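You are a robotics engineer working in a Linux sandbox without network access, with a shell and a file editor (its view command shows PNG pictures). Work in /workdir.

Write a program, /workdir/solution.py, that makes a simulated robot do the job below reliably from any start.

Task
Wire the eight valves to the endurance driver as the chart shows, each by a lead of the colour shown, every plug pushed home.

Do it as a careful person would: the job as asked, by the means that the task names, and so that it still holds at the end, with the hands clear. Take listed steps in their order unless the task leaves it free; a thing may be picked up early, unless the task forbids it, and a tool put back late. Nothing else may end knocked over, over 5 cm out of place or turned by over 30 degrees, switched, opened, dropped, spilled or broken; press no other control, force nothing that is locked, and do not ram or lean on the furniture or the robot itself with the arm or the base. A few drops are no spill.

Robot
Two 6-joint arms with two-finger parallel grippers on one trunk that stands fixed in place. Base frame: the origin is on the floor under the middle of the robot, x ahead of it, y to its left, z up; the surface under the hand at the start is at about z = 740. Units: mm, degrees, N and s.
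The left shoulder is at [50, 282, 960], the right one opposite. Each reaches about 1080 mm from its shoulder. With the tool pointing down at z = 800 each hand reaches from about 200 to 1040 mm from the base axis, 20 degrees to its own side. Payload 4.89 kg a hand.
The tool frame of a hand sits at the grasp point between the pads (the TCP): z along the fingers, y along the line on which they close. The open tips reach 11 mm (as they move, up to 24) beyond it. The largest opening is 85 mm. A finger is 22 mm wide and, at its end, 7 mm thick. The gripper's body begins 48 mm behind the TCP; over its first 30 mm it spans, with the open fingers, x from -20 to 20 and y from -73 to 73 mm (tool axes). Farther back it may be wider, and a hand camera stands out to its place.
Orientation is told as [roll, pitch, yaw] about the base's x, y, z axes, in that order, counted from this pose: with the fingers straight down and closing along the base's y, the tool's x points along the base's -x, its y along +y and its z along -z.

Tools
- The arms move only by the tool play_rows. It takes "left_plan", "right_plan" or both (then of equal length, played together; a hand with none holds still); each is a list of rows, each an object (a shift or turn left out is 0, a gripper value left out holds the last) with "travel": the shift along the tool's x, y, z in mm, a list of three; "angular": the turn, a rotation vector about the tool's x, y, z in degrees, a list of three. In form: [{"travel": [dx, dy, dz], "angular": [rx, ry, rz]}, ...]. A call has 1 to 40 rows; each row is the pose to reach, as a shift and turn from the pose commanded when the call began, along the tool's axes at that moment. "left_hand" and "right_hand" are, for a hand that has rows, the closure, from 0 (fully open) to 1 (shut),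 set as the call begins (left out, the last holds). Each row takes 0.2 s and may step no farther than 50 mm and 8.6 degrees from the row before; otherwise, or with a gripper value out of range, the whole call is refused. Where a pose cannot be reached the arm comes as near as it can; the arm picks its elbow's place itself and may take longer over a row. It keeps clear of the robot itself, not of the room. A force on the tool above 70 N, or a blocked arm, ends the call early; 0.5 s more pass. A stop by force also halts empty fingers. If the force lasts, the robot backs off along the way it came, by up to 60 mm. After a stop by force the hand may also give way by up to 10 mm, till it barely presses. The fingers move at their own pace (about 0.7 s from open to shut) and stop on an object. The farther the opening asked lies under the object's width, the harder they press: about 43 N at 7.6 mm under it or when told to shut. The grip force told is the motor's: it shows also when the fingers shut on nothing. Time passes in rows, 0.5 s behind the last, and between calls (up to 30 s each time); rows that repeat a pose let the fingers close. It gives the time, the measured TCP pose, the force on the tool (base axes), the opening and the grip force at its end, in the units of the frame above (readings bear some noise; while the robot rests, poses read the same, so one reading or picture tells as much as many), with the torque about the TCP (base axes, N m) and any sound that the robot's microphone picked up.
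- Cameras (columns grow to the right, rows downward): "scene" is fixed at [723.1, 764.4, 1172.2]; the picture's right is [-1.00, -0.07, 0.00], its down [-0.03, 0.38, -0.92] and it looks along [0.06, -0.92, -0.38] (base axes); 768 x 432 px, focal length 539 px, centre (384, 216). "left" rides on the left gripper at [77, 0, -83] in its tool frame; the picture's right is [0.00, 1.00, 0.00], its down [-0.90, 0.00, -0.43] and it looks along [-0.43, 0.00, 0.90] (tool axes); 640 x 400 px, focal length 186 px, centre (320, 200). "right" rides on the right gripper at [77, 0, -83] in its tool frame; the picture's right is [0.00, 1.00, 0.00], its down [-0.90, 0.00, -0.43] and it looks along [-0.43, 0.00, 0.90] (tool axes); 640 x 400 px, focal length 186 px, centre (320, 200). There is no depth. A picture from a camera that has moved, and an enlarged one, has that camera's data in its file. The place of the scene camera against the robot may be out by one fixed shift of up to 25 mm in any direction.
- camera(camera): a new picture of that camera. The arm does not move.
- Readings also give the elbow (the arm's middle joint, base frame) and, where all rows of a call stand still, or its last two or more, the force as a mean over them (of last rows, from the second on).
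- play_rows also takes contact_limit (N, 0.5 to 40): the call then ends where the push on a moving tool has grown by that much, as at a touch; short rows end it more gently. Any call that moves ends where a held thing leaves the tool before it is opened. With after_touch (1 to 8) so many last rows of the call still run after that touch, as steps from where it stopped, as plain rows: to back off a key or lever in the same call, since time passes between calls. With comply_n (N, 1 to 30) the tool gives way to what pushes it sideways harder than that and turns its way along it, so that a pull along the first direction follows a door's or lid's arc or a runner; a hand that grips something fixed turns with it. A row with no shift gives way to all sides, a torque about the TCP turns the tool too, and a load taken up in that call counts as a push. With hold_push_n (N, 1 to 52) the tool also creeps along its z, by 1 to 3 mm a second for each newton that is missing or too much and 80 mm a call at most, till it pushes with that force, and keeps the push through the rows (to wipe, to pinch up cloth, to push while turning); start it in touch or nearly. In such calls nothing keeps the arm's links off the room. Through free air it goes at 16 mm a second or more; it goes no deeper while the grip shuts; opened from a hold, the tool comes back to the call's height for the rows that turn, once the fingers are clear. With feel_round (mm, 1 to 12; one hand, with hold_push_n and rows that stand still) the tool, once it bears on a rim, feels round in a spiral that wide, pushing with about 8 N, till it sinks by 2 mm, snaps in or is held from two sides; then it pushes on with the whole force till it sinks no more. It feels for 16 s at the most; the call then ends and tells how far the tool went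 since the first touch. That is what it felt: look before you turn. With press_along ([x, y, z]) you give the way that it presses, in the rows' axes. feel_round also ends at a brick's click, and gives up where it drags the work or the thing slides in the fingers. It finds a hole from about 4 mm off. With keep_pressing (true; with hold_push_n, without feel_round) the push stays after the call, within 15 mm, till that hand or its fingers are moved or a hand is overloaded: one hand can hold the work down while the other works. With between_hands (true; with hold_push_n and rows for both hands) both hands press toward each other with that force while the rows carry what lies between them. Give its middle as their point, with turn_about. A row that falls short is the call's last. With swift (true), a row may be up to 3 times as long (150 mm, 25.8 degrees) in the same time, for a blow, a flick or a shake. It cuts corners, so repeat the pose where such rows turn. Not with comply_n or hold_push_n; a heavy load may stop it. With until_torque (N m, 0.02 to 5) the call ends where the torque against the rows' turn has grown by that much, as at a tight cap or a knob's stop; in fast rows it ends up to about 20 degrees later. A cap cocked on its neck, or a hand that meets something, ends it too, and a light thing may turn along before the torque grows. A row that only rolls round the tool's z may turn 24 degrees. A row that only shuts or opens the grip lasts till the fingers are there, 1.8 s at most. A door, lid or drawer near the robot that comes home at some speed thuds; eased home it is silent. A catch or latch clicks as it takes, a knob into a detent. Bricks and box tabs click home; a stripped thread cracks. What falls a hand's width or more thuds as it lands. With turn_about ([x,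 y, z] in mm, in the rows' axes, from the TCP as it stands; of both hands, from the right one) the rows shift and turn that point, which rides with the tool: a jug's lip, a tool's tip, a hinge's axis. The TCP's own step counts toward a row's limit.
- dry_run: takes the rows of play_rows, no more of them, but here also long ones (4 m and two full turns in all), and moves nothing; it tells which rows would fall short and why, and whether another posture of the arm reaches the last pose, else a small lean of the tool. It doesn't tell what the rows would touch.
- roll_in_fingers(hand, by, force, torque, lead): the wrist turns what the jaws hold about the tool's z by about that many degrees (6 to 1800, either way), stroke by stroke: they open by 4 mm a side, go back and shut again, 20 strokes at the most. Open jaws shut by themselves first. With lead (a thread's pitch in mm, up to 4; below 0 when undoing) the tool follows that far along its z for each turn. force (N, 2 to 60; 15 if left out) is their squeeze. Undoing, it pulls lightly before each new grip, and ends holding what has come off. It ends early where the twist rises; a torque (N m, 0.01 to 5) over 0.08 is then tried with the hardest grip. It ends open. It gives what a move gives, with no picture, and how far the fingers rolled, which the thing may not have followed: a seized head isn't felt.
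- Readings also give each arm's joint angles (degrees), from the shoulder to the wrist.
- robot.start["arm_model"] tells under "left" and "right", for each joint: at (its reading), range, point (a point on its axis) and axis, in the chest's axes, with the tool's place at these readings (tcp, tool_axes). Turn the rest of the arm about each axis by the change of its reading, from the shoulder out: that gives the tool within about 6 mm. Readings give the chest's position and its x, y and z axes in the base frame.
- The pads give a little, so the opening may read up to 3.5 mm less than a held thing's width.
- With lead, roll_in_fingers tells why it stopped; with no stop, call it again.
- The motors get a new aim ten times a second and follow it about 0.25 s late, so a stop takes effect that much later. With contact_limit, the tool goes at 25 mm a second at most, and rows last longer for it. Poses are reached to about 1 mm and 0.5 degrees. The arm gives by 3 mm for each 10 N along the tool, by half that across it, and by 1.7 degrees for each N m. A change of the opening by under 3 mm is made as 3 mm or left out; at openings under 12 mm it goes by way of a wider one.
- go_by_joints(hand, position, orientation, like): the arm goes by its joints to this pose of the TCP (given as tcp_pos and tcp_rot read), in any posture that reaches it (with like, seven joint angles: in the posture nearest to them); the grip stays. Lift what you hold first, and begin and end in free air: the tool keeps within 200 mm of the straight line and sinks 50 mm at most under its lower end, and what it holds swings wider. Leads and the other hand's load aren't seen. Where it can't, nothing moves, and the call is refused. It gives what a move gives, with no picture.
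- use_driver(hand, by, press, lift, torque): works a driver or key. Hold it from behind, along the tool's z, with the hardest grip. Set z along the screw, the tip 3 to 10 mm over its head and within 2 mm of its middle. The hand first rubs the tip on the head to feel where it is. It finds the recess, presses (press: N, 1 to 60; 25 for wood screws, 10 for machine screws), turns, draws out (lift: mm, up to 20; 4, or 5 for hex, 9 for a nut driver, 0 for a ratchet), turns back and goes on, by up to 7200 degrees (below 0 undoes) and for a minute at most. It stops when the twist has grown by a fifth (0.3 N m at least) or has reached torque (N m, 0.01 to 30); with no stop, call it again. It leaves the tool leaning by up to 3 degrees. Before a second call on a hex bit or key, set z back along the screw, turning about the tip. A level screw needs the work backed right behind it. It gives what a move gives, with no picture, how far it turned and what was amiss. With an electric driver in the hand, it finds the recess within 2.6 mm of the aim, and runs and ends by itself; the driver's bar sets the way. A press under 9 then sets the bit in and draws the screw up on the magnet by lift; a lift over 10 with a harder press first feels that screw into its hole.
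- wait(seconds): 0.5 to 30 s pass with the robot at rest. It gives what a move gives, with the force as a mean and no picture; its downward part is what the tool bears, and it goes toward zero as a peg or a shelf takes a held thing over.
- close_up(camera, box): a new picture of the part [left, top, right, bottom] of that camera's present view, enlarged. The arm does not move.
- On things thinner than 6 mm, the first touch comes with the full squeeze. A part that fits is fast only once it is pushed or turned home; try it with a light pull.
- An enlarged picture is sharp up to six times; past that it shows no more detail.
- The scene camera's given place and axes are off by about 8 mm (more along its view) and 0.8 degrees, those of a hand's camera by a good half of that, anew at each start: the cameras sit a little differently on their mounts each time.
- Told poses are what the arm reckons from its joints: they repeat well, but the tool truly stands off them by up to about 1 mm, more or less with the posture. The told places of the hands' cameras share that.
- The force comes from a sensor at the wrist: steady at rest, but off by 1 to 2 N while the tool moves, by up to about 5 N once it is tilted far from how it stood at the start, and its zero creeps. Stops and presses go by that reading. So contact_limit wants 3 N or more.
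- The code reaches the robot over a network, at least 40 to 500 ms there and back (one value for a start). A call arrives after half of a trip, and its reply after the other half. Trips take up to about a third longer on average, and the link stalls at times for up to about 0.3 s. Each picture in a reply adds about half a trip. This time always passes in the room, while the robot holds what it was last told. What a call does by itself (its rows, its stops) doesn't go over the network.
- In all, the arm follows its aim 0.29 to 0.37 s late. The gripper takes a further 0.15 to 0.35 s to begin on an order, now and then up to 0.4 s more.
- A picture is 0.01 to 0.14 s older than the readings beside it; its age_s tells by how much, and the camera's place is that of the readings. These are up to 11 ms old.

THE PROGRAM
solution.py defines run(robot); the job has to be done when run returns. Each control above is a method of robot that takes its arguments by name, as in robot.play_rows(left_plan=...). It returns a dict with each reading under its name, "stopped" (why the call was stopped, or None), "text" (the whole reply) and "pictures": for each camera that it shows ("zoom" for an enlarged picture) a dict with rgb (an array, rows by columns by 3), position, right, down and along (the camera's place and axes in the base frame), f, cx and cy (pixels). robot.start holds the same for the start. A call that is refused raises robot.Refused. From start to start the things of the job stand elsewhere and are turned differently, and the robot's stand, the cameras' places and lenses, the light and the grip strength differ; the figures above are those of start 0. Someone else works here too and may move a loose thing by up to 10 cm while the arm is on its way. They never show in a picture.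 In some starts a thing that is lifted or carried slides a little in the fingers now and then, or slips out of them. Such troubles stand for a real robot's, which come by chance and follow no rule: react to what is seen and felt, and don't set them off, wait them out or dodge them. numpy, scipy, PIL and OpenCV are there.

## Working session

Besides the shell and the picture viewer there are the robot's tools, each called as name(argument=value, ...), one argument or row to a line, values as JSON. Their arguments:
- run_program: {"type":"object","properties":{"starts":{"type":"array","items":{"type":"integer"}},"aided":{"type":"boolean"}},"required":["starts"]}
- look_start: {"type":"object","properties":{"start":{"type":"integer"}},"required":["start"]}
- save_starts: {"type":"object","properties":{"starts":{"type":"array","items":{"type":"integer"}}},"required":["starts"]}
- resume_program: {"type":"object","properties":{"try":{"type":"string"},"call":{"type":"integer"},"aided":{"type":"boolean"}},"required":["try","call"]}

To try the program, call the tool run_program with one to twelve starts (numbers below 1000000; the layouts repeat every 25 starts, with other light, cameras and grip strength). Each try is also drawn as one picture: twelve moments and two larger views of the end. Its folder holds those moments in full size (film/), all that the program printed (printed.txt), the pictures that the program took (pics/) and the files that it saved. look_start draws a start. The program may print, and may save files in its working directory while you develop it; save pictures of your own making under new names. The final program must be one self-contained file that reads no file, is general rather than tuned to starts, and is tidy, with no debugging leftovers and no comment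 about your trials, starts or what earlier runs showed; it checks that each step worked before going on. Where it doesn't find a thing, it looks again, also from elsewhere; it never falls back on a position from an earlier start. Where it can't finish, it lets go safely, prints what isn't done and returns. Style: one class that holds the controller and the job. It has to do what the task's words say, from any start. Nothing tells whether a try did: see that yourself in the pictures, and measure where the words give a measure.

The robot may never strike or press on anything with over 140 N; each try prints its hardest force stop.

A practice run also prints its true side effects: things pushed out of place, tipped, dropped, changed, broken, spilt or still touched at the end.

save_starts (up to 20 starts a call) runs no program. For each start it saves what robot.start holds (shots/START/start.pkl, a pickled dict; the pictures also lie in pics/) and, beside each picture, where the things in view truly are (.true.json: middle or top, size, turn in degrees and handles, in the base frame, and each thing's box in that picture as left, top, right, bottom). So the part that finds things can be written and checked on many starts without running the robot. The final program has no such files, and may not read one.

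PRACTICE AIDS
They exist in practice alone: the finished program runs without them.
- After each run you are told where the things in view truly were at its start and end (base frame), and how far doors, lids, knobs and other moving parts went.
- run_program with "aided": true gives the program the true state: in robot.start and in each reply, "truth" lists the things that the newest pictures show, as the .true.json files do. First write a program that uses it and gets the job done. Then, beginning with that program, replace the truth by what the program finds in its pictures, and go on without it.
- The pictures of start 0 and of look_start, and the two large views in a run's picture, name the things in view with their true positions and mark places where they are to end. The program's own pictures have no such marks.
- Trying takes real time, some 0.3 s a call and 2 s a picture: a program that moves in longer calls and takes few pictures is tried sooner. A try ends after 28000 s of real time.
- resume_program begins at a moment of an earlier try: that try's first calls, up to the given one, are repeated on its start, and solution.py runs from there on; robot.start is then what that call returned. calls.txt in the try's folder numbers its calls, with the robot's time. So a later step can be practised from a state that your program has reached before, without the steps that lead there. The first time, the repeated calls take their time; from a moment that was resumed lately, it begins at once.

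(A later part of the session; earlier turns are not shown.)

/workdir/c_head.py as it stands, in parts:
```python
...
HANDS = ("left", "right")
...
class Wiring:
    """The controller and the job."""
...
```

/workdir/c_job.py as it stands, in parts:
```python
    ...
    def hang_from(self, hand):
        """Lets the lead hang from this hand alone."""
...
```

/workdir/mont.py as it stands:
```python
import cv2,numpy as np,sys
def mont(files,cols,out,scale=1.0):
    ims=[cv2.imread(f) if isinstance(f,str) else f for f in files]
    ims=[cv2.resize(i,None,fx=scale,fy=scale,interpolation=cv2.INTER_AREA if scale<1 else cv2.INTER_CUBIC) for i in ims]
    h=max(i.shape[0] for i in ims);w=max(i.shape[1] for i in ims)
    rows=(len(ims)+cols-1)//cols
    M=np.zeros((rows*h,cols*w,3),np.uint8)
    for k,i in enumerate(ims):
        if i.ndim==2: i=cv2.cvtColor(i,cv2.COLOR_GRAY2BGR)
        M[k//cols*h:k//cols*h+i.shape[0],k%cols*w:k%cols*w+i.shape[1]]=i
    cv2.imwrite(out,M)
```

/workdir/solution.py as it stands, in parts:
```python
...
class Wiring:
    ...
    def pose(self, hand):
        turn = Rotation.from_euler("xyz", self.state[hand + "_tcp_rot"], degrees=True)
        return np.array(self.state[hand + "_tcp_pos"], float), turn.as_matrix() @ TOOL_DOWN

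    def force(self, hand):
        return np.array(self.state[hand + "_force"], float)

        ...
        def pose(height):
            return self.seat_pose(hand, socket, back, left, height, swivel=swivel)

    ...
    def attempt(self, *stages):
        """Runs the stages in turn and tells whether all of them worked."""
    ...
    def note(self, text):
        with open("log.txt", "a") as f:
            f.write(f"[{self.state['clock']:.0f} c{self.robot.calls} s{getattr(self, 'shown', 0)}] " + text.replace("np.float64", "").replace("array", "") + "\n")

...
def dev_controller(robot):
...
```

```bash
cd /workdir && grep -n -E "TROUBLE|SHORT|SOUND" runs/022_start2023/log.txt runs/022_start2002/log.txt runs/022_start2010/log.txt runs/022_start2007/log.txt runs/022_start218/log.txt | cut -c1-250; python - <<'E'
import cv2,numpy as np
fs=['runs/022_start2016/n014_trouble.jpg','runs/022_start2016/n015_trouble.jpg']
ims=[cv2.resize(cv2.imread(f)[0:180,230:500],None,fx=3,fy=3,interpolation=cv2.INTER_CUBIC) for f in fs]
cv2.imwrite('v/a.png',np.hstack(ims))
E
```

```text
runs/022_start2023/log.txt:13:[49 c33 s0] SOUND ['heard: thud, thud']
runs/022_start2023/log.txt:14:[54 c36 s0] TROUBLE Trouble('the lead slipped out of the fingers') [0.0, 69.4]
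runs/022_start2023/log.txt:89:[250 c159 s0] SOUND ['heard: thud']
runs/022_start2023/log.txt:90:[254 c162 s0] TROUBLE Trouble('the lead slipped out of the fingers') [0.0, 23.0]
runs/022_start2023/log.txt:93:[274 c173 s0] SOUND ['heard: pop']
runs/022_start2023/log.txt:125:[372 c226 s0] SOUND ['heard: thud']
runs/022_start2023/log.txt:126:[379 c229 s0] TROUBLE Trouble('the lead slipped out of the fingers') [0.0, 0.0]
runs/022_start2023/log.txt:199:[562 c353 s0] TROUBLE Trouble('the lead slipped out of the fingers') [0.0, 14.7]
runs/022_start2023/log.txt:247:[699 c437 s0] SOUND ['heard: thud, thud, thud']
runs/022_start2023/log.txt:248:[701 c439 s0] TROUBLE Trouble('the lead slipped out of the fingers') [0.0, 70.7]
runs/022_start2023/log.txt:303:[844 c530 s0] SHORT [('left', ([ 833.4,   81.3, 1246.2]), ([ 833.91,   43.73, 1347.84])), ('right', ([ 845.6,  -63.4, 1135.9]), ([ 869.55,    8.8 , 1060.44]))]
runs/022_start2023/log.txt:304:[845 c531 s0] SHORT [('left', ([ 833.4,   79.2, 1251.1]), ([ 833.91,   43.73, 1347.84])), ('right', ([ 845.1,  -64.1, 1134.1]), ([ 869.55,    8.8 , 1060.44]))]
runs/022_start2023/log.txt:305:[846 c532 s0] SHORT [('left', ([ 833.5,   77.2, 1257. ]), ([ 833.91,   43.73, 1347.84])), ('right', ([ 843.4,  -63.8, 1132.8]), ([ 869.55,    8.8 , 1060.44]))]
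runs/022_start2023/log.txt:327:[900 c564 s0] SOUND ['heard: thud']
runs/022_start2023/log.txt:328:[904 c567 s0] TROUBLE Trouble('the lead slipped out of the fingers') [14.7, 0.0]
runs/022_start2023/log.txt:330:[924 c575 s0] SOUND ['heard: pop']
runs/022_start2023/log.txt:382:[1063 c655 s0] SHORT [('left', ([ 834.1,   83.9, 1238.6]), ([ 833.91,   42.91, 1348.76])), ('right', ([ 845.1,  -71.2, 1157.7]), ([ 872.33,    9.21, 1106.7 ]))]
runs/022_start2023/log.txt:383:[1064 c656 s0] SHORT [('left', ([ 833.5,   81.6, 1243.4]), ([ 833.91,   42.91, 1348.76])), ('right', ([ 844.5,  -71.8, 1157.6]), ([ 872.33,    9.21, 1106.7 ]))]
runs/022_start2023/log.txt:384:[1065 c657 s0] SHORT [('left', ([ 833.6,   80.3, 1246.9]), ([ 833.91,   42.91, 1348.76])), ('right', ([ 843.2,  -72.2, 1155.6]), ([ 872.33,    9.21, 1106.7 ]))]
runs/022_start2023/log.txt:389:[1071 c664 s0] TROUBLE Trouble('the hanging plug is not in sight') [14.7, 70.4]
runs/022_start2023/log.txt:412:[1129 c698 s0] SHORT [('left', ([ 832.2,   93.6, 1132.1]), ([ 833.91,  105.  , 1120.3 ])), ('right', ([ 830.2,  -96. , 1108.7]), ([ 833.91, -105.  , 1120.3 ]))]
runs/022_start2023/log.txt:413:[1130 c699 s0] SOUND ['heard: thud']
runs/022_start2023/log.txt:414:[1130 c699 s0] TROUBLE Trouble('the lead slipped out of the fingers') [0.0, 14.1]
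runs/022_start2023/log.txt:428:[1159 c721 s0] SHORT [('left', ([ 854.6,  -40.7, 1079.3]), ([ 833.91,  105.  , 1120.3 ])), ('right', ([ 833.7,  -46.2, 1336. ]), ([ 833.91, -105.  , 1120.3 ]))]
runs/022_start2023/log.txt:434:[1174 c731 s0] TROUBLE Trouble('the plug sits badly in the fingers') [15.4, 14.1]
runs/022_start2023/log.txt:449:[1214 c756 s0] SHORT [('left', ([ 851.4,    3.1, 1084.2]), ([ 833.91,  105.  , 1120.3 ])), ('right', ([ 835.3,  -63.6, 1272.6]), ([ 833.91, -105.  , 1120.3 ]))]
runs/022_start2023/log.txt:466:[1267 c789 s0] SHORT [('right', ([714.2,  29.6, 837.5]), ([711.92,  27.98, 827.13]))]
runs/022_start2023/log.txt:467:[1269 c790 s0] SHORT [('right', ([713.6,  33.3, 830.5]), ([711.92,  27.98, 827.13]))]
runs/022_start2023/log.txt:468:[1270 c791 s0] SHORT [('right', ([712.7,  30.9, 829.8]), ([711.92,  27.98, 827.13]))]
runs/022_start2023/log.txt:469:[1270 c792 s0] TROUBLE Trouble('the lead is no longer there') [0.0, 70.1]
runs/022_start2023/log.txt:471:[1277 c796 s0] SHORT [('right', ([ 711. ,   26.5, 1014.4]), ([ 712.3,   30.5, 1030.3]))]
runs/022_start2023/log.txt:474:[1285 c802 s0] TROUBLE Trouble('the lead is no longer there') [0.0, 60.2]
runs/022_start2023/log.txt:480:[1306 c814 s0] TROUBLE Trouble('a finger landed on something') [0.0, 25.9]
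runs/022_start2023/log.txt:500:[1361 c846 s0] SHORT [('left', ([ 833.7,   83.4, 1238.6]), ([ 833.91,   43.17, 1347.14])), ('right', ([ 841.5,  -73.6, 1137.4]), ([ 867.07,    8.26, 1037.09]))]
runs/022_start2023/log.txt:501:[1362 c847 s0] SHORT [('left', ([ 833.6,   81.9, 1241.8]), ([ 833.91,   43.17, 1347.14])), ('right', ([ 840.2,  -74.1, 1136.5]), ([ 867.07,    8.26, 1037.09]))]
runs/022_start2023/log.txt:502:[1363 c848 s0] SHORT [('left', ([ 833.4,   80.4, 1246.3]), ([ 833.91,   43.17, 1347.14])), ('right', ([ 839.6,  -74.2, 1135.3]), ([ 867.07,    8.26, 1037.09]))]
runs/022_start2023/log.txt:527:[1434 c890 s0] TROUBLE Trouble('the lead slipped out of the fingers') [0.0, 22.7]
runs/022_start2023/log.txt:530:[1454 c901 s0] SOUND ['heard: pop']
runs/022_start2023/log.txt:562:[1546 c954 s0] TROUBLE Trouble('a plug has come out') [23.0, 22.4]
runs/022_start2023/log.txt:565:[1562 c962 s0] SOUND ['heard: pop']
runs/022_start2023/log.txt:566:[1570 c963 s0] SOUND ['heard: pop']
runs/022_start2023/log.txt:567:[1588 c967 s0] SOUND ['heard: thud']
runs/022_start2023/log.txt:568:[1588 c967 s0] TROUBLE Trouble('the lead has caught on something') [49.9, 22.4]
runs/022_start2023/log.txt:571:[1597 c972 s0] SOUND ['heard: thud']
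runs/022_start2023/log.txt:576:[1613 c981 s0] SOUND ['heard: pop']
runs/022_start2023/log.txt:633:[1734 c1065 s0] TROUBLE Trouble('a plug has come out') [23.0, 22.7]
runs/022_start2023/log.txt:636:[1752 c1073 s0] SOUND ['heard: pop']
runs/022_start2002/log.txt:41:[116 c77 s0] SOUND ['heard: thud']
runs/022_start2002/log.txt:42:[120 c80 s0] TROUBLE Trouble('the lead slipped out of the fingers') [23.5, 0.0]
runs/022_start2002/log.txt:45:[140 c91 s0] SOUND ['heard: pop']
runs/022_start2002/log.txt:77:[239 c144 s0] SOUND ['heard: thud']
runs/022_start2002/log.txt:78:[246 c147 s0] TROUBLE Trouble('the lead slipped out of the fingers') [0.0, 0.0]
runs/022_start2002/log.txt:168:[499 c306 s0] TROUBLE Trouble('the lead slipped out of the fingers') [0.0, 14.3]
runs/022_start2002/log.txt:216:[648 c389 s0] SOUND ['heard: thud, thud, thud']
runs/022_start2002/log.txt:217:[652 c392 s0] TROUBLE Trouble('the lead slipped out of the fingers') [0.0, 69.9]
runs/022_start2002/log.txt:308:[889 c535 s0] SOUND ['heard: thud']
runs/022_start2002/log.txt:309:[892 c538 s0] TROUBLE Trouble('the lead slipped out of the fingers') [14.3, 0.0]
runs/022_start2002/log.txt:311:[913 c546 s0] SOUND ['heard: pop']
runs/022_start2002/log.txt:357:[1045 c618 s0] SHORT [('right', ([ 834.7,  -79.3, 1249.6]), ([ 835.05,  -43.55, 1344.83])), ('left', ([ 842.7,   64.8, 1135.7]), ([ 861.19,  -10.02, 1058.5 ]))]
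runs/022_start2002/log.txt:358:[1046 c619 s0] SHORT [('right', ([ 834.5,  -77.3, 1254.4]), ([ 835.05,  -43.55, 1344.83])), ('left', ([ 841.5,   64.9, 1134.8]), ([ 861.19,  -10.02, 1058.5 ]))]
runs/022_start2002/log.txt:359:[1047 c620 s0] SHORT [('right', ([ 834.4,  -76.4, 1258.4]), ([ 835.05,  -43.55, 1344.83])), ('left', ([ 840.6,   64.4, 1133.3]), ([ 861.19,  -10.02, 1058.5 ]))]
runs/022_start2002/log.txt:379:[1100 c651 s0] TROUBLE Trouble('the lead slipped out of the fingers') [14.3, 0.0]
runs/022_start2002/log.txt:392:[1140 c676 s0] TROUBLE Trouble('the plug sits badly in the fingers') [14.3, 14.3]
runs/022_start2002/log.txt:464:[1344 c804 s0] TROUBLE Trouble('the lead slipped out of the fingers') [0.0, 22.7]
runs/022_start2002/log.txt:467:[1364 c815 s0] SOUND ['heard: pop']
runs/022_start2002/log.txt:499:[1469 c869 s0] SOUND ['heard: thud, thud, thud']
runs/022_start2002/log.txt:500:[1474 c872 s0] TROUBLE Trouble('the lead slipped out of the fingers') [0.0, 70.5]
runs/022_start2002/log.txt:520:[1532 c905 s0] SHORT [('right', ([ 789.6,  -27.7, 1026.3]), ([ 789.49,  -27.39, 1019.45]))]
runs/022_start2002/log.txt:528:[1542 c915 s0] SHORT [('right', ([ 656.4,  -60.1, 1055.4]), ([ 650.96,  -60.48, 1047.31]))]
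runs/022_start2002/log.txt:532:[1543 c919 s0] TROUBLE Trouble('the hanging plug is not in sight') [14.0, 74.0]
runs/022_start2002/log.txt:534:[1552 c923 s0] SHORT [('right', ([ 667.6, -390.7, 1057.4]), ([ 669.95, -390.29, 1070.29]))]
runs/022_start2010/log.txt:37:[133 c73 s0] TROUBLE Trouble('the lead slipped out of the fingers') [14.7, 0.0]
runs/022_start2010/log.txt:79:[289 c148 s0] SOUND ['heard: thud, thud']
runs/022_start2010/log.txt:80:[294 c151 s0] TROUBLE Trouble('the lead slipped out of the fingers') [0.0, 70.3]
runs/022_start2010/log.txt:123:[441 c226 s0] SHORT [('left', ([583. , 303.1, 911.2]), ([584.03, 305.88, 913.26]))]
runs/022_start2010/log.txt:165:[575 c293 s0] SOUND ['heard: thud']
runs/022_start2010/log.txt:166:[580 c296 s0] TROUBLE Trouble('the lead slipped out of the fingers') [14.0, 0.0]
runs/022_start2010/log.txt:168:[604 c304 s0] SOUND ['heard: pop']
runs/022_start2010/log.txt:223:[786 c394 s0] TROUBLE Trouble('the lead slipped out of the fingers') [14.7, 0.0]
runs/022_start2010/log.txt:285:[1004 c504 s0] TROUBLE Trouble('the lead slipped out of the fingers') [6.3, 22.8]
runs/022_start2010/log.txt:288:[1026 c514 s0] SOUND ['heard: pop']
runs/022_start2010/log.txt:320:[1142 c569 s0] SOUND ['heard: thud, thud']
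runs/022_start2010/log.txt:321:[1148 c572 s0] TROUBLE Trouble('the lead slipped out of the fingers') [0.0, 70.7]
runs/022_start2010/log.txt:371:[1319 c663 s0] TROUBLE Trouble('the plug does not go home') [14.7, 14.0]
runs/022_start2010/log.txt:432:[1527 c765 s0] SOUND ['heard: thud']
runs/022_start2010/log.txt:433:[1532 c768 s0] TROUBLE Trouble('the lead slipped out of the fingers') [23.1, 0.0]
runs/022_start2010/log.txt:436:[1556 c779 s0] SOUND ['heard: pop']
runs/022_start2010/log.txt:471:[1685 c836 s0] SOUND ['heard: thud']
runs/022_start2010/log.txt:472:[1693 c839 s0] TROUBLE Trouble('the lead slipped out of the fingers') [0.0, 0.0]
runs/022_start2007/log.txt:36:[104 c71 s0] TROUBLE Trouble('the lead slipped out of the fingers') [0.0, 14.8]
runs/022_start2007/log.txt:98:[290 c181 s0] TROUBLE Trouble('the lead slipped out of the fingers') [0.0, 22.8]
runs/022_start2007/log.txt:101:[311 c192 s0] SOUND ['heard: pop']
runs/022_start2007/log.txt:133:[414 c246 s0] SOUND ['heard: thud, thud, thud']
runs/022_start2007/log.txt:134:[419 c249 s0] TROUBLE Trouble('the lead slipped out of the fingers') [69.9, 0.0]
runs/022_start2007/log.txt:218:[648 c384 s0] SOUND ['heard: thud']
runs/022_start2007/log.txt:219:[652 c387 s0] TROUBLE Trouble('the lead slipped out of the fingers') [0.0, 22.8]
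runs/022_start2007/log.txt:222:[672 c398 s0] SOUND ['heard: pop']
runs/022_start2007/log.txt:254:[773 c451 s0] SOUND ['heard: thud']
runs/022_start2007/log.txt:255:[779 c454 s0] TROUBLE Trouble('the lead slipped out of the fingers') [0.0, 0.0]
runs/022_start2007/log.txt:316:[939 c553 s0] TROUBLE Trouble('the arm was stopped on its way: stopped in row 17 (right hand): the arm was blocked (forearm on something outside); the commanded pose is now the measured one') [14.4, 14.0]
runs/022_start2007/log.txt:319:[946 c559 s0] TROUBLE Trouble('the arm was stopped on its way: stopped in row 3 (right hand): the arm was blocked; the commanded pose is now the measured one') [14.4, 69.9]
runs/022_start2007/log.txt:335:[986 c586 s0] TROUBLE Trouble('the lead slipped out of the fingers') [0.0, 14.8]
runs/022_start2007/log.txt:386:[1147 c673 s0] SOUND ['heard: thud, thud']
runs/022_start2007/log.txt:387:[1152 c676 s0] TROUBLE Trouble('the lead slipped out of the fingers') [0.0, 69.9]
runs/022_start2007/log.txt:466:[1358 c803 s0] SOUND ['heard: thud']
runs/022_start2007/log.txt:467:[1362 c806 s0] TROUBLE Trouble('the lead slipped out of the fingers') [14.8, 0.0]
runs/022_start2007/log.txt:469:[1382 c814 s0] SOUND ['heard: pop']
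runs/022_start218/log.txt:13:[46 c32 s0] SOUND ['heard: thud']
runs/022_start218/log.txt:14:[54 c35 s0] TROUBLE Trouble('the lead slipped out of the fingers') [0.0, 0.0]
runs/022_start218/log.txt:92:[276 c172 s0] TROUBLE Trouble('the lead slipped out of the fingers') [0.0, 14.7]
runs/022_start218/log.txt:134:[411 c248 s0] SOUND ['heard: thud, thud']
runs/022_start218/log.txt:135:[416 c251 s0] TROUBLE Trouble('the lead slipped out of the fingers') [0.0, 69.9]
runs/022_start218/log.txt:211:[626 c374 s0] SOUND ['heard: thud']
runs/022_start218/log.txt:212:[629 c377 s0] TROUBLE Trouble('the lead slipped out of the fingers') [14.1, 0.0]
runs/022_start218/log.txt:214:[650 c385 s0] SOUND ['heard: pop']
runs/022_start218/log.txt:269:[807 c475 s0] TROUBLE Trouble('the lead slipped out of the fingers') [0.0, 14.4]
runs/022_start218/log.txt:334:[1011 c589 s0] TROUBLE Trouble('the lead slipped out of the fingers') [6.9, 23.1]
runs/022_start218/log.txt:337:[1031 c599 s0] SOUND ['heard: pop']
runs/022_start218/log.txt:339:[1046 c604 s0] SHORT [('left', ([ 800.1,   23.2, 1035.1]), ([ 800.88,   23.1 , 1029.12]))]
runs/022_start218/log.txt:349:[1058 c616 s0] SHORT [('left', ([ 664.2,   61.1, 1054.6]), ([ 659.03,   62.65, 1046.62]))]
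runs/022_start218/log.txt:350:[1059 c617 s0] SHORT [('left', ([ 660.1,   62.1, 1050. ]), ([ 659.03,   62.65, 1046.62]))]
runs/022_start218/log.txt:358:[1068 c626 s0] SHORT [('left', ([788.1, -32.3, 954.2]), ([793.33, -33.24, 967.91]))]
runs/022_start218/log.txt:361:[1069 c629 s0] TROUBLE Trouble('the hanging plug is not in sight') [69.9, 14.7]
runs/022_start218/log.txt:391:[1152 c680 s0] TROUBLE Trouble('a finger landed on something') [0.0, 21.9]
runs/022_start218/log.txt:400:[1189 c696 s0] SOUND ['heard: thud, thud']
runs/022_start218/log.txt:401:[1194 c699 s0] TROUBLE Trouble('the lead slipped out of the fingers') [0.0, 70.8]
runs/022_start218/log.txt:407:[1211 c710 s0] TROUBLE Trouble('a finger landed on something') [0.0, 18.9]
runs/022_start218/log.txt:433:[1287 c752 s0] TROUBLE Trouble('the arm was stopped on its way: stopped in row 4 (right hand): the arm was blocked (forearm on something outside); the commanded pose is now the measured one') [14.7, 69.9]
runs/022_start218/log.txt:469:[1382 c811 s0] TROUBLE Trouble('the hanging plug is not in sight') [70.5, 2.4]
runs/022_start218/log.txt:476:[1396 c821 s0] TROUBLE Trouble('the hanging plug is not in sight') [70.5, 2.4]
runs/022_start218/log.txt:483:[1409 c831 s0] TROUBLE Trouble('the hanging plug is not in sight') [70.5, 2.4]
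runs/022_start218/log.txt:490:[1422 c841 s0] TROUBLE Trouble('the hanging plug is not in sight') [70.5, 2.4]
runs/022_start218/log.txt:505:[1444 c860 s0] TROUBLE Trouble('the hanging plug is not in sight') [70.5, 2.4]
runs/022_start218/log.txt:522:[1509 c893 s0] SHORT [('left', ([ 835.9,   84.4, 1237. ]), ([ 835.92,   43.22, 1345.34])), ('right', ([ 845.4,  -71.6, 1137.8]), ([ 869.11,    6.29, 1043.64]))]
runs/022_start218/log.txt:523:[1510 c894 s0] SHORT [('left', ([ 835.4,   82.8, 1241.3]), ([ 835.92,   43.22, 1345.34])), ('right', ([ 844.4,  -72.1, 1136.9]), ([ 869.11,    6.29, 1043.64]))]
runs/022_start218/log.txt:524:[1511 c895 s0] SHORT [('left', ([ 835.6,   80.3, 1245.1]), ([ 835.92,   43.22, 1345.34])), ('right', ([ 843.5,  -72.2, 1136. ]), ([ 869.11,    6.29, 1043.64]))]
runs/022_start218/log.txt:548:[1576 c931 s0] SOUND ['heard: thud']
runs/022_start218/log.txt:549:[1581 c934 s0] TROUBLE Trouble('the lead slipped out of the fingers') [22.8, 0.0]
runs/022_start218/log.txt:552:[1602 c945 s0] SOUND ['heard: pop']
```

View /workdir/v/a.png

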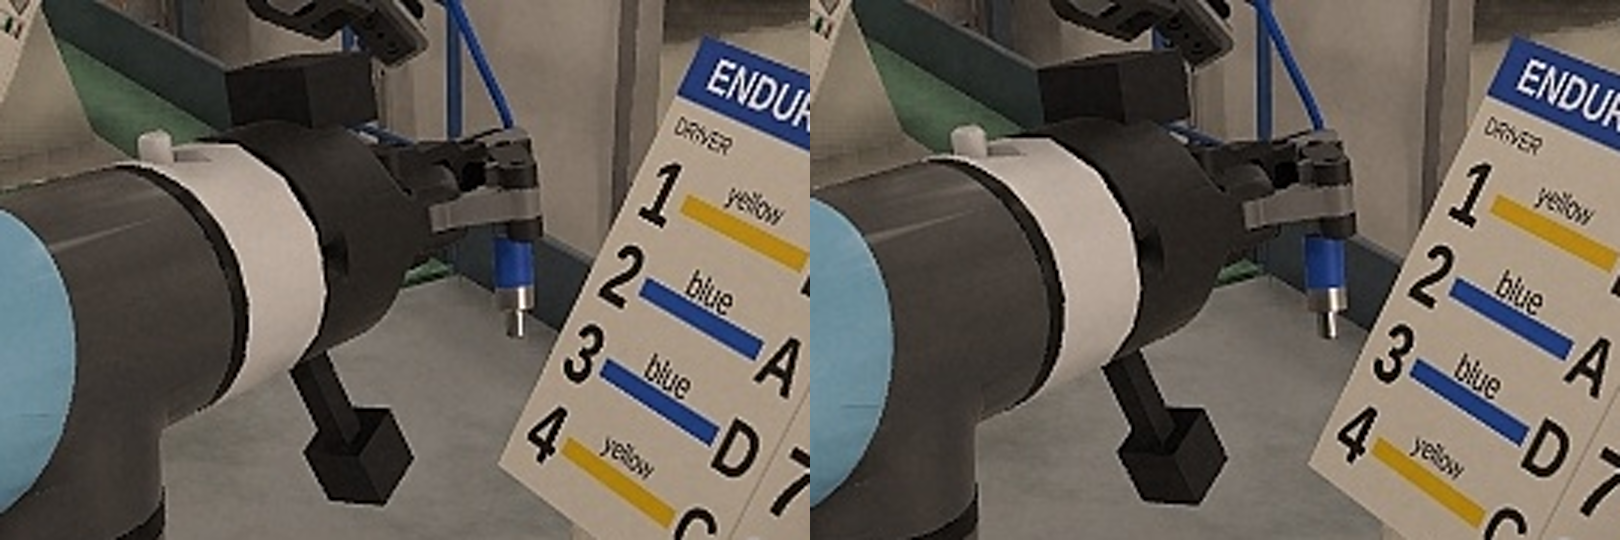

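```bash
cd /workdir && cat > t31.py <<'E'
import re,glob,numpy as np,pickle,sys
src=''.join(open(f'c_{p}.py').read() for p in open('parts').read().split())+open('c_dev.py').read()
exec(src)
np.set_printoptions(precision=2,suppress=True,linewidth=200)
rows=[]
for d in sorted(glob.glob('runs/022_*')+glob.glob('runs/021_*')):
    L=open(d+'/log.txt').read().split('\n')
    last=None
    for i,l in enumerate(L):
        m=re.search(r'hover (\w+) cost (\S+) along (\S+) at (\[.*?\]) hd (\S+) pitch (\S+) .*? (?:blue|yellow) \[.*?\] \[(.*?)\]',l)
        if m:
            ax=np.array(m[7].split(),float); b=np.degrees(np.arctan2(ax[1],ax[0]))
            last=(m[1],float(m[3]),float(m[5]),float(m[6]),round(b))
        if 'STEP' in l and last and re.search(r"held \['\w+', '\w+'\] ready \['\w+'\]",l):
            nxt=[x for x in L[i+1:i+3] if 'SHORT' in x or 'TROUBLE' in x]
            rows.append((d[5:],l.split(']')[0],last,len(nxt)))
            last=None
print(len(rows))
P=np.array([r[2][3] for r in rows]); print('pitch',np.unique(P,return_counts=True))
for r in rows:
    if r[3] or abs(r[2][4])>90 or r[2][3]>=15: print(r)
E
python t31.py; cat kin.py | head -60
```

```text
144
pitch (array([-15., -10.,  -5.,   0.,   5.,  10.,  20.,  25.]), array([40,  6,  6, 82,  4,  2,  1,  3]))
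('021_start302', '[807 c517 s0', ('right', 0.0, 88.0, 0.0, -92), 2)
('022_start2002', '[1038 c617 s0', ('left', 0.0, -81.0, 20.0, 99), 2)
('022_start2002', '[1523 c902 s0', ('right', 5.0, 17.0, -10.0, 18), 1)
('022_start2007', '[934 c552 s0', ('right', 0.0, -11.0, 25.0, -11), 1)
('022_start2016', '[1210 c708 s0', ('right', 38.4, -42.0, 5.0, -38), 1)
('022_start2023', '[838 c529 s0', ('right', 0.0, 73.0, 25.0, -107), 2)
('022_start2023', '[1058 c654 s0', ('right', 56.4, 37.0, 0.0, -71), 2)
('022_start2023', '[1356 c845 s0', ('right', -7.0, -53.0, -15.0, 126), 2)
('022_start218', '[1278 c749 s0', ('right', 92.4, -32.0, 25.0, 21), 1)
('022_start218', '[1503 c892 s0', ('right', -7.0, 89.0, 0.0, -91), 2)
import numpy as np
from scipy.spatial.transform import Rotation as Rot
def rot(ax,deg): return Rot.from_rotvec(np.asarray(ax,float)*deg,degrees=True).as_matrix()
def pick_R(az,tilt):
    # az: azimuth of plug tail (0 = +x); tilt: lean of the gripper body toward the tail
    return rot([0,0,1],az)@rot([0,1,0],tilt)@np.diag([-1.,1.,-1.])
def ik(side,p,R):
    # side +1 left; returns span of shoulder-wrist1, j1, j5, j6
    z=R[:,2]; w=np.array(p,float)-242*z-np.array([60,420*side,960.])
    r=np.hypot(w[0],w[1]); a=np.arctan2(w[1],w[0])+side*np.arcsin(134/r)
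    n=np.array([-np.sin(a),np.cos(a),0]); rad=np.array([np.cos(a),np.sin(a),0])
    l=np.cross(z,n); l/=np.linalg.norm(l)
    q=w-100*l
    return np.hypot(q@rad,q[2]), np.degrees(a), np.degrees(np.arccos(z@n)), np.degrees(np.arctan2(l@R[:,1],-l@R[:,0]))
if __name__=='__main__':
    print(ik(1,[668.2,243,1000.3],pick_R(0,0)), np.hypot(np.hypot(577.3-60,376.8-420),282.4))
    for az in (0,30,60,90,-60,-90):
        print('tail az',az,' max back tilt; rows y, cols x=640,700,780,800,830,860,890,920,950')
        for y in (450,350,250,150,75,0,-75):
            out=[]
            for x in (640,700,780,800,830,860,890,920,950):
                best=None
                for t in range(-60,61,2):
                    R=pick_R(az,t); p=np.array([x,y,747.])-18*R[:,2]
                    if ik(1,p,R)[0]<808: best=t
                out.append(best)
            print('  ',y,out)
```

```bash
cd /workdir && cat > t32.py <<'E'
import re,glob,numpy as np,pickle,sys
src=''.join(open(f'c_{p}.py').read() for p in open('parts').read().split())+open('c_dev.py').read()
exec(src)
np.set_printoptions(precision=2,suppress=True,linewidth=200)
def load(name):
    saved,calls=pickle.load(open(glob.glob('runs/'+name+'*.pkl')[0],'rb'))
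    W=Wiring.__new__(Wiring); W.__dict__.update(saved); W.note=lambda t:None
    return W
def fake(W):
    rows=[]
    def play(poses,openings=None,**o):
        n=len(next(iter(poses.values())))
        for k in range(n):
            rows.append({h:(poses[h][k] if h in poses else W.aim[h]) for h in HANDS})
        for h,t in poses.items(): W.aim[h]=t[-1]
        return True
    W.play=play; W.arrived=lambda h:True
    return rows
if __name__=='__main__':
    W=load(sys.argv[1]); print(W.held)
    held={h:dict(p) for h,p in W.held.items()}
    for h in HANDS: print(h,W.aim[h][0],W.aim[h][1][:,2])
    rows=fake(W); W.hang_from('left')
    for k,r in enumerate(rows):
        p={h:r[h][0]+r[h][1]@held[h]['middle'] for h in HANDS}
        print(k+1,*[f"{h} {r[h][0]} z{r[h][1][:,2]}" for h in HANDS],'dist %.0f'%np.linalg.norm(p['left']-p['right']))
E
python t32.py 022_start2016/ck_0708; python t32.py 022_start2016/ck_0713 | head -14; grep -n -i "force" runs/022_start2016/printed.txt | head; cat runs/022_start2016/pics/*scene*.json | head -30
```

```text
{'right': {'colour': 'blue', 'along': 38.4, 'middle': array([-0.28, -0.  , 20.77]), 'axis': array([-1.  ,  0.  ,  0.09]), 'ready': False}, 'left': {'colour': 'blue', 'middle': array([ 4.78,  0.33, 13.52]), 'axis': array([-0.82, -0.01, -0.58]), 'along': 0, 'ready': True}}
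left [ 871.28  -10.89 1034.69] [ 0.5  -0.17 -0.85]
right [ 835.29  -43.5  1305.38] [ 0.88  0.3  -0.38]
1 left [ 869.12   -3.93 1043.46] z[ 0.51 -0.17 -0.84] right [ 835.29  -47.19 1297.88] z[ 0.88  0.3  -0.38] dist 264
2 left [ 864.79   10.   1060.99] z[ 0.54 -0.15 -0.83] right [ 835.29  -54.59 1282.88] z[ 0.88  0.3  -0.38] dist 236
3 left [ 860.47   23.93 1078.53] z[ 0.56 -0.14 -0.81] right [ 835.29  -61.98 1267.88] z[ 0.88  0.3  -0.38] dist 211
4 left [ 856.14   37.86 1096.07] z[ 0.59 -0.13 -0.8 ] right [ 835.29  -69.37 1252.88] z[ 0.88  0.3  -0.38] dist 192
5 left [ 851.81   51.79 1113.6 ] z[ 0.61 -0.12 -0.78] right [ 835.29  -76.76 1237.88] z[ 0.88  0.3  -0.38] dist 179
6 left [ 847.49   65.72 1131.14] z[ 0.64 -0.12 -0.76] right [ 835.29  -84.16 1222.88] z[ 0.88  0.3  -0.38] dist 174
7 left [ 843.16   79.65 1148.68] z[ 0.66 -0.11 -0.74] right [ 835.29  -91.55 1207.88] z[ 0.88  0.3  -0.38] dist 178
8 left [ 838.83   93.58 1166.21] z[ 0.68 -0.1  -0.72] right [ 835.29  -98.94 1192.88] z[ 0.88  0.3  -0.38] dist 190
9 left [ 835.98  100.03 1185.04] z[ 0.7  -0.09 -0.71] right [ 835.07  -99.55 1178.83] z[ 0.88  0.31 -0.36] dist 195
10 left [ 835.29   95.46 1205.76] z[ 0.7  -0.09 -0.71] right [ 834.54  -90.2  1166.18] z[ 0.89  0.33 -0.32] dist 184
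11 left [ 835.29   87.38 1227.1 ] z[ 0.7  -0.09 -0.71] right [ 833.91  -77.67 1153.98] z[ 0.9   0.35 -0.26] dist 172
12 left [ 835.29   79.31 1248.43] z[ 0.7  -0.09 -0.71] right [ 833.27  -65.14 1141.78] z[ 0.91  0.38 -0.2 ] dist 170
13 left [ 835.29   71.23 1269.76] z[ 0.7  -0.09 -0.71] right [ 832.64  -52.6  1129.59] z[ 0.91  0.39 -0.14] dist 175
14 left [ 835.29   63.15 1291.09] z[ 0.7  -0.09 -0.71] right [ 832.    -40.07 1117.39] z[ 0.91  0.41 -0.07] dist 189
15 left [ 835.29   55.07 1312.42] z[ 0.7  -0.09 -0.71] right [ 831.37  -27.54 1105.19] z[ 0.91  0.41 -0.01] dist 209
16 left [ 835.29   46.99 1333.75] z[ 0.7  -0.09 -0.71] right [ 830.74  -15.   1092.99] z[0.91 0.42 0.06] dist 233
17 left [ 835.29   42.95 1344.42] z[ 0.7  -0.09 -0.71] right [ 830.42   -8.73 1086.89] z[0.9  0.42 0.09] dist 247
18 left [ 835.29   42.95 1344.42] z[ 0.7  -0.09 -0.71] right [ 830.42   -8.73 1086.89] z[0.9  0.42 0.09] dist 247
19 left [ 835.29   42.95 1344.42] z[ 0.7  -0.09 -0.71] right [ 823.62  -11.9  1074.66] z[0.9  0.42 0.09] dist 260
20 left [ 835.29   42.95 1344.42] z[ 0.7  -0.09 -0.71] right [ 810.03  -18.24 1050.19] z[0.9  0.42 0.09] dist 285
21 left [ 835.29   42.95 1344.42] z[ 0.7  -0.09 -0.71] right [ 796.43  -24.58 1025.72] z[0.9  0.42 0.09] dist 311
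22 left [ 835.29   42.95 1344.42] z[ 0.7  -0.09 -0.71] right [ 789.63  -27.75 1013.49] z[0.9  0.42 0.09] dist 324
{'right': {'colour': 'blue', 'along': 38.4, 'middle': array([-0.28, -0.  , 20.77]), 'axis': array([-1.  ,  0.  ,  0.09]), 'ready': False}, 'left': {'colour': 'blue', 'middle': array([ 4.78,  0.33, 13.52]), 'axis': array([-0.82, -0.01, -0.58]), 'along': 0, 'ready': True}}
left [ 840.1   58.  1212.2] [ 0.68  0.03 -0.74]
right [ 819.6  -50.5 1177.3] [ 0.9   0.42 -0.1 ]
1 left [ 839.12   67.59 1205.75] z[ 0.68  0.01 -0.73] right [ 822.8   -61.62 1177.97] z[ 0.9   0.4  -0.16] dist 125
2 left [ 837.15   86.78 1192.84] z[ 0.69 -0.04 -0.72] right [ 829.21  -83.87 1179.31] z[ 0.89  0.35 -0.28] dist 166
3 left [ 835.73   98.42 1189.45] z[ 0.7  -0.08 -0.71] right [ 833.67  -96.49 1176.87] z[ 0.88  0.32 -0.34] dist 190
4 left [ 835.29   96.37 1203.37] z[ 0.7  -0.09 -0.71] right [ 834.61  -91.61 1167.55] z[ 0.89  0.33 -0.32] dist 185
5 left [ 835.29   88.15 1225.07] z[ 0.7  -0.09 -0.71] right [ 833.97  -78.86 1155.14] z[ 0.9   0.35 -0.26] dist 173
6 left [ 835.29   79.93 1246.77] z[ 0.7  -0.09 -0.71] right [ 833.32  -66.11 1142.73] z[ 0.91  0.37 -0.2 ] dist 170
7 left [ 835.29   71.72 1268.47] z[ 0.7  -0.09 -0.71] right [ 832.68  -53.36 1130.32] z[ 0.91  0.39 -0.14] dist 175
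8 left [ 835.29   63.5  1290.17] z[ 0.7  -0.09 -0.71] right [ 832.03  -40.61 1117.91] z[ 0.91  0.41 -0.08] dist 188
9 left [ 835.29   55.28 1311.87] z[ 0.7  -0.09 -0.71] right [ 831.39  -27.86 1105.5 ] z[ 0.91  0.41 -0.01] dist 208
10 left [ 835.29   47.06 1333.57] z[ 0.7  -0.09 -0.71] right [ 830.74  -15.11 1093.1 ] z[0.91 0.42 0.05] dist 233
11 left [ 835.29   42.95 1344.42] z[ 0.7  -0.09 -0.71] right [ 830.42   -8.73 1086.89] z[0.9  0.42 0.09] dist 247
7:Setback: the arm was stopped on its way: stopped in row 14 (right hand): the force on the tool passed its limit at 84 N (the readings are from after the stop); the commanded pose is now the measured one
8:Setback: the arm was stopped on its way: stopped in row 8 (right hand): the force on the tool passed its limit at 87 N (the readings are from after the stop); the commanded pose is now the measured one
9:Setback: the arm was stopped on its way: stopped in row 8 (right hand): the force on the tool passed its limit at 83 N (the readings are from after the stop); the commanded pose is now the measured one
{"position": [462.5, -585.1, 1394.7], "right": [0.8307, -0.5567, 0.0], "down": [-0.3148, -0.4698, -0.8247], "along": [0.4591, 0.6851, -0.5656], "f": 592.9, "cx": 384.0, "cy": 216.0, "age_s": 0.104}{"position": [462.5, -585.1, 1394.7], "right": [0.8307, -0.5567, 0.0], "down": [-0.3148, -0.4698, -0.8247], "along": [0.4591, 0.6851, -0.5656], "f": 592.9, "cx": 384.0, "cy": 216.0, "age_s": 0.089}{"position": [462.5, -585.1, 1394.7], "right": [0.8307, -0.5567, 0.0], "down": [-0.3148, -0.4698, -0.8247], "along": [0.4591, 0.6851, -0.5656], "f": 592.9, "cx": 384.0, "cy": 216.0, "age_s": 0.069}{"position": [462.5, -585.1, 1394.7], "right": [0.8307, -0.5567, 0.0], "down": [-0.3148, -0.4698, -0.8247], "along": [0.4591, 0.6851, -0.5656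], "f": 592.9, "cx": 384.0, "cy": 216.0, "age_s": 0.115}{"position": [462.5, -585.1, 1394.7], "right": [0.8307, -0.5567, 0.0], "down": [-0.3148, -0.4698, -0.8247], "along": [0.4591, 0.6851, -0.5656], "f": 592.9, "cx": 384.0, "cy": 216.0, "age_s": 0.085}{"position": [462.5, -585.1, 1394.7], "right": [0.8307, -0.5567, 0.0], "down": [-0.3148, -0.4698, -0.8247], "along": [0.4591, 0.6851, -0.5656], "f": 592.9, "cx": 384.0, "cy": 216.0, "age_s": 0.119}{"position": [462.5, -585.1, 1394.7], "right": [0.8307, -0.5567, 0.0], "down": [-0.3148, -0.4698, -0.8247], "along": [0.4591, 0.6851, -0.5656], "f": 592.9, "cx": 384.0, "cy": 216.0, "age_s": 0.086}{"position": [462.5, -585.1, 1394.7], "right": [0.8307, -0.5567, 0.0], "down": [-0.3148, -0.4698, -0.8247], "along": [0.4591, 0.6851, -0.5656], "f": 592.9, "cx": 384.0, "cy": 216.0, "age_s": 0.068}{"position": [462.5, -585.1, 1394.7], "right": [0.8307, -0.5567, 0.0], "down": [-0.3148, -0.4698, -0.8247], "along": [0.4591, 0.6851, -0.5656], "f": 592.9, "cx": 384.0, "cy": 216.0, "age_s": 0.086}{"position": [462.5, -585.1, 1394.7], "right": [0.8307, -0.5567, 0.0], "down": [-0.3148, -0.4698, -0.8247], "along": [0.4591, 0.6851, -0.5656], "f": 592.9, "cx": 384.0, "cy": 216.0, "age_s": 0.062}{"position": [462.5, -585.1, 1394.7], "right": [0.8307, -0.5567, 0.0], "down": [-0.3148, -0.4698, -0.8247], "along": [0.4591, 0.6851, -0.5656], "f": 592.9, "cx": 384.0, "cy": 216.0, "age_s": 0.092}{"position": [462.5, -585.1, 1394.7], "right": [0.8307, -0.5567, 0.0], "down": [-0.3148, -0.4698, -0.8247], "along": [0.4591, 0.6851, -0.5656], "f": 592.9, "cx": 384.0, "cy": 216.0, "age_s": 0.084}{"position": [462.5, -585.1, 1394.7], "right": [0.8307, -0.5567, 0.0], "down": [-0.3148, -0.4698, -0.8247], "along": [0.4591, 0.6851, -0.5656], "f": 592.9, "cx": 384.0,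 "cy": 216.0, "age_s": 0.111}{"position": [462.5, -585.1, 1394.7], "right": [0.8307, -0.5567, 0.0], "down": [-0.3148, -0.4698, -0.8247], "along": [0.4591, 0.6851, -0.5656], "f": 592.9, "cx": 384.0, "cy": 216.0, "age_s": 0.067}{"position": [462.5, -585.1, 1394.7], "right": [0.8307, -0.5567, 0.0], "down": [-0.3148, -0.4698, -0.8247], "along": [0.4591, 0.6851, -0.5656], "f": 592.9, "cx": 384.0, "cy": 216.0, "age_s": 0.126}{"position": [462.5, -585.1, 1394.7], "right": [0.8307, -0.5567, 0.0], "down": [-0.3148, -0.4698, -0.8247], "along": [0.4591, 0.6851, -0.5656], "f": 592.9, "cx": 384.0, "cy": 216.0, "age_s": 0.12}{"position": [462.5, -585.1, 1394.7], "right": [0.8307, -0.5567, 0.0], "down": [-0.3148, -0.4698, -0.8247], "along": [0.4591, 0.6851, -0.5656], "f": 592.9, "cx": 384.0, "cy": 216.0, "age_s": 0.093}{"position": [462.5, -585.1, 1394.7], "right": [0.8307, -0.5567, 0.0], "down": [-0.3148, -0.4698, -0.8247], "along": [0.4591, 0.6851, -0.5656], "f": 592.9, "cx": 384.0, "cy": 216.0, "age_s": 0.114}{"position": [462.5, -585.1, 1394.7], "right": [0.8307, -0.5567, 0.0], "down": [-0.3148, -0.4698, -0.8247], "along": [0.4591, 0.6851, -0.5656], "f": 592.9, "cx": 384.0, "cy": 216.0, "age_s": 0.114}{"position": [462.5, -585.1, 1394.7], "right": [0.8307, -0.5567, 0.0], "down": [-0.3148, -0.4698, -0.8247], "along": [0.4591, 0.6851, -0.5656], "f": 592.9, "cx": 384.0, "cy": 216.0, "age_s": 0.124}{"position": [462.5, -585.1, 1394.7], "right": [0.8307, -0.5567, 0.0], "down": [-0.3148, -0.4698, -0.8247], "along": [0.4591, 0.6851, -0.5656], "f": 592.9, "cx": 384.0, "cy": 216.0, "age_s": 0.102}{"position": [462.5, -585.1, 1394.7], "right": [0.8307, -0.5567, 0.0], "down": [-0.3148, -0.4698, -0.8247], "along": [0.4591, 0.6851, -0.5656], "f": 592.9, "cx": 384.0, "cy": 216.0, "age_s": 0.084}{"position":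 [462.5, -585.1, 1394.7], "right": [0.8307, -0.5567, 0.0], "down": [-0.3148, -0.4698, -0.8247], "along": [0.4591, 0.6851, -0.5656], "f": 592.9, "cx": 384.0, "cy": 216.0, "age_s": 0.095}{"position": [462.5, -585.1, 1394.7], "right": [0.8307, -0.5567, 0.0], "down": [-0.3148, -0.4698, -0.8247], "along": [0.4591, 0.6851, -0.5656], "f": 592.9, "cx": 384.0, "cy": 216.0, "age_s": 0.122}
```

```bash
cd /workdir && ls runs/022_start2016/pics | grep png | awk -F_ '{print $1}' | wc -l; ls runs/022_start2016/pics | grep png | head -5; ls runs/022_start2016/pics | grep scene.png | tr '\n' ' '; ls runs/022_start2016/film
```

```text
438
000_left.png
000_right.png
000_scene.png
002_left.png
003_right.png
000_scene.png 043_scene.png 045_scene.png 1029_scene.png 1031_scene.png 1044_scene.png 191_scene.png 193_scene.png 208_scene.png 264_scene.png 266_scene.png 436_scene.png 438_scene.png 530_scene.png 551_scene.png 676_scene.png 678_scene.png 764_scene.png 769_scene.png 774_scene.png 818_scene.png 820_scene.png 851_scene.png 888_scene.png 00_0s.png
01_69s.png
02_150s.png
03_294s.png
04_518s.png
05_666s.png
06_859s.png
07_1114s.png
08_1303s.png
09_1418s.png
10_1647s.png
11_1751s.png
```

```bash
cd /workdir && ls runs/022_start2016/pics | grep png | awk -F_ '$1>725 && $1<815' | tr '\n' ' '; python - <<'E'
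import glob,re,cv2
from mont import mont
fs=[f for f in glob.glob('runs/022_start2016/pics/*.png') if 755<=int(f.split('/')[-1].split('_')[0])<=790]
fs.sort(key=lambda f:int(f.split('/')[-1].split('_')[0]))
print(fs)
mont(fs[:12],4,'v/a.png',0.5)
E
```

```text
726_zoom.png 728_zoom.png 729_zoom.png 731_zoom.png 740_zoom.png 741_zoom.png 742_zoom.png 744_zoom.png 745_zoom.png 746_zoom.png 748_zoom.png 749_zoom.png 750_zoom.png 752_zoom.png 753_zoom.png 754_zoom.png 756_zoom.png 757_zoom.png 758_zoom.png 760_zoom.png 762_zoom.png 764_scene.png 769_scene.png 774_scene.png 784_zoom.png 785_zoom.png 786_zoom.png 788_zoom.png 789_zoom.png 790_zoom.png 792_zoom.png 793_zoom.png 794_zoom.png 796_zoom.png 797_zoom.png 798_zoom.png 800_zoom.png 801_zoom.png 802_zoom.png 804_zoom.png 805_zoom.png 806_zoom.png 808_zoom.png 810_zoom.png 812_zoom.png 813_zoom.png ['runs/022_start2016/pics/756_zoom.png', 'runs/022_start2016/pics/757_zoom.png', 'runs/022_start2016/pics/758_zoom.png', 'runs/022_start2016/pics/760_zoom.png', 'runs/022_start2016/pics/762_zoom.png', 'runs/022_start2016/pics/764_scene.png', 'runs/022_start2016/pics/769_scene.png', 'runs/022_start2016/pics/774_scene.png', 'runs/022_start2016/pics/784_zoom.png', 'runs/022_start2016/pics/785_zoom.png', 'runs/022_start2016/pics/786_zoom.png', 'runs/022_start2016/pics/788_zoom.png', 'runs/022_start2016/pics/789_zoom.png', 'runs/022_start2016/pics/790_zoom.png']
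```

View /workdir/v/a.png

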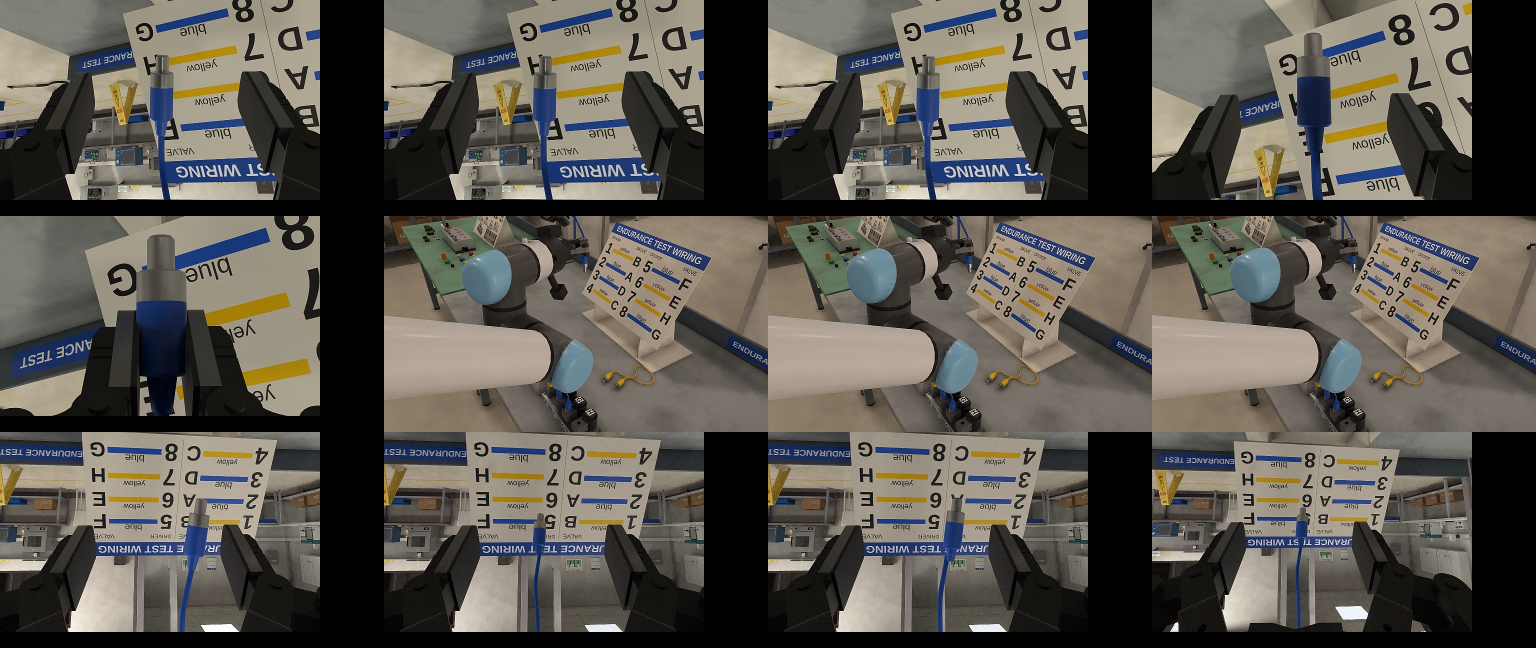

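```bash
cd /workdir && cat mk.sh; cat > c_exp.py <<'E'


def run(robot):
    W = dev_controller(robot)
    play = W.play
    count = [0]

    def slow(poses, openings=None, **o):
        n = len(next(iter(poses.values())))
        if n < 10:
            return play(poses, openings, **o)
        cuts = [0, 5, 8, 10, 11, 12, 13, 14, 15, n]
        for a, b in zip(cuts, cuts[1:]):
            ok = play({h: t[a:b] for h, t in poses.items()}, openings, **o)
            W.note(f"row {b} ok {ok} " + " ".join(f"{h} {W.pose(h)[0]} F {W.force(h)} M {W.state[h + '_moment']} j {W.state[h + '_joint angles']}" for h in HANDS))
            if b in (5, 8, 10, 12, 14) or not ok:
                for c in ("scene", "left", "right"):
                    im = W.robot.camera(camera=c)["pictures"][c]["rgb"][:, :, ::-1].copy()
                    cv2.imwrite(f"r{b:02d}_{c}.png", im)
            if not ok:
                W.note(W.state["text"])
                return False
        return True

    W.play = slow
    W.attempt(lambda: W.hang_from("left"))
E
./mk.sh exp; echo 022_start2016/ck_0708 > resume.txt; python -c "import ast;ast.parse(open('solution.py').read())"
```

```text
#!/bin/sh
cd /workdir; for p in $(cat parts) dev ${1:-run}; do cat c_$p.py; done > solution.py; python -c "import solution"
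```

resume_program(
  try="022_start2016",
  call=708,
  aided=true,
)

```text
start 2016: the program ran to its end; ended at 1222 s after 22 calls; force stops 1, the hardest at 72 N; side effects: wr blue8 b is still touched; wr blue8 is still touched; picture: runs/023_start2016/film.png
truly, at the start (base frame, mm): yellow test lead middle [984.0, 421.0, 743.0]; yellow plug middle [881.0, 456.0, 747.0], turned -96.0 degrees; yellow plug middle [876.0, 408.0, 747.0], turned -96.0 degrees; blue test lead middle [996.0, 279.0, 744.0]; blue plug middle [903.0, 291.0, 747.0], turned -105.0 degrees; blue plug middle [891.0, 245.0, 747.0], turned -105.0 degrees; blue test lead middle [897.0, 132.0, 743.0]; blue plug middle [797.0, 172.0, 747.0], turned -98.0 degrees; blue plug middle [790.0, 124.0, 747.0], turned -98.0 degrees; yellow test lead middle [926.0, 254.0, 743.0]; yellow plug middle [823.0, 290.0, 747.0], turned -93.0 degrees; yellow plug middle [820.0, 242.0, 747.0], turned -93.0 degrees; blue test lead middle [937.0, -57.0, 743.0]; blue plug middle [854.0, -7.0, 747.0], turned -124.0 degrees; blue plug middle [827.0, -47.0, 747.0], turned -124.0 degrees; yellow test lead middle [925.0, 52.0, 743.0]
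truly, at the end (base frame, mm): blue test lead middle [743.0, -11.0, 835.0]; blue plug middle [710.0, -122.0, 821.0], turned 1.0 degrees; yellow test lead middle [746.0, -15.0, 822.0]; yellow plug middle [710.0, -76.0, 821.0], turned -5.0 degrees; blue test lead middle [744.0, -82.0, 833.0]; blue plug middle [710.0, -168.0, 821.0], turned -2.0 degrees; yellow test lead middle [987.0, -124.0, 743.0]; yellow plug middle [903.0, -85.0, 747.0], turned -71.0 degrees; yellow plug middle [916.0, -126.0, 747.0], turned -75.0 degrees; blue test lead middle [822.0, 14.0, 1257.0]; blue plug middle [836.0, -50.0, 1130.0], turned 137.0 degrees; blue plug middle [848.0, 69.0, 1193.0], turned 59.0 degrees
resumed from /workdir/runs/022_start2016/ck_0708_t1210.1.pkl [-0.2  0.1  0.1]
Setback: the arm was stopped on its way: stopped in row 1 (left hand): the force on the tool passed its limit at 72 N (the readings are from after the stop); the commanded pose is now the measured one
```

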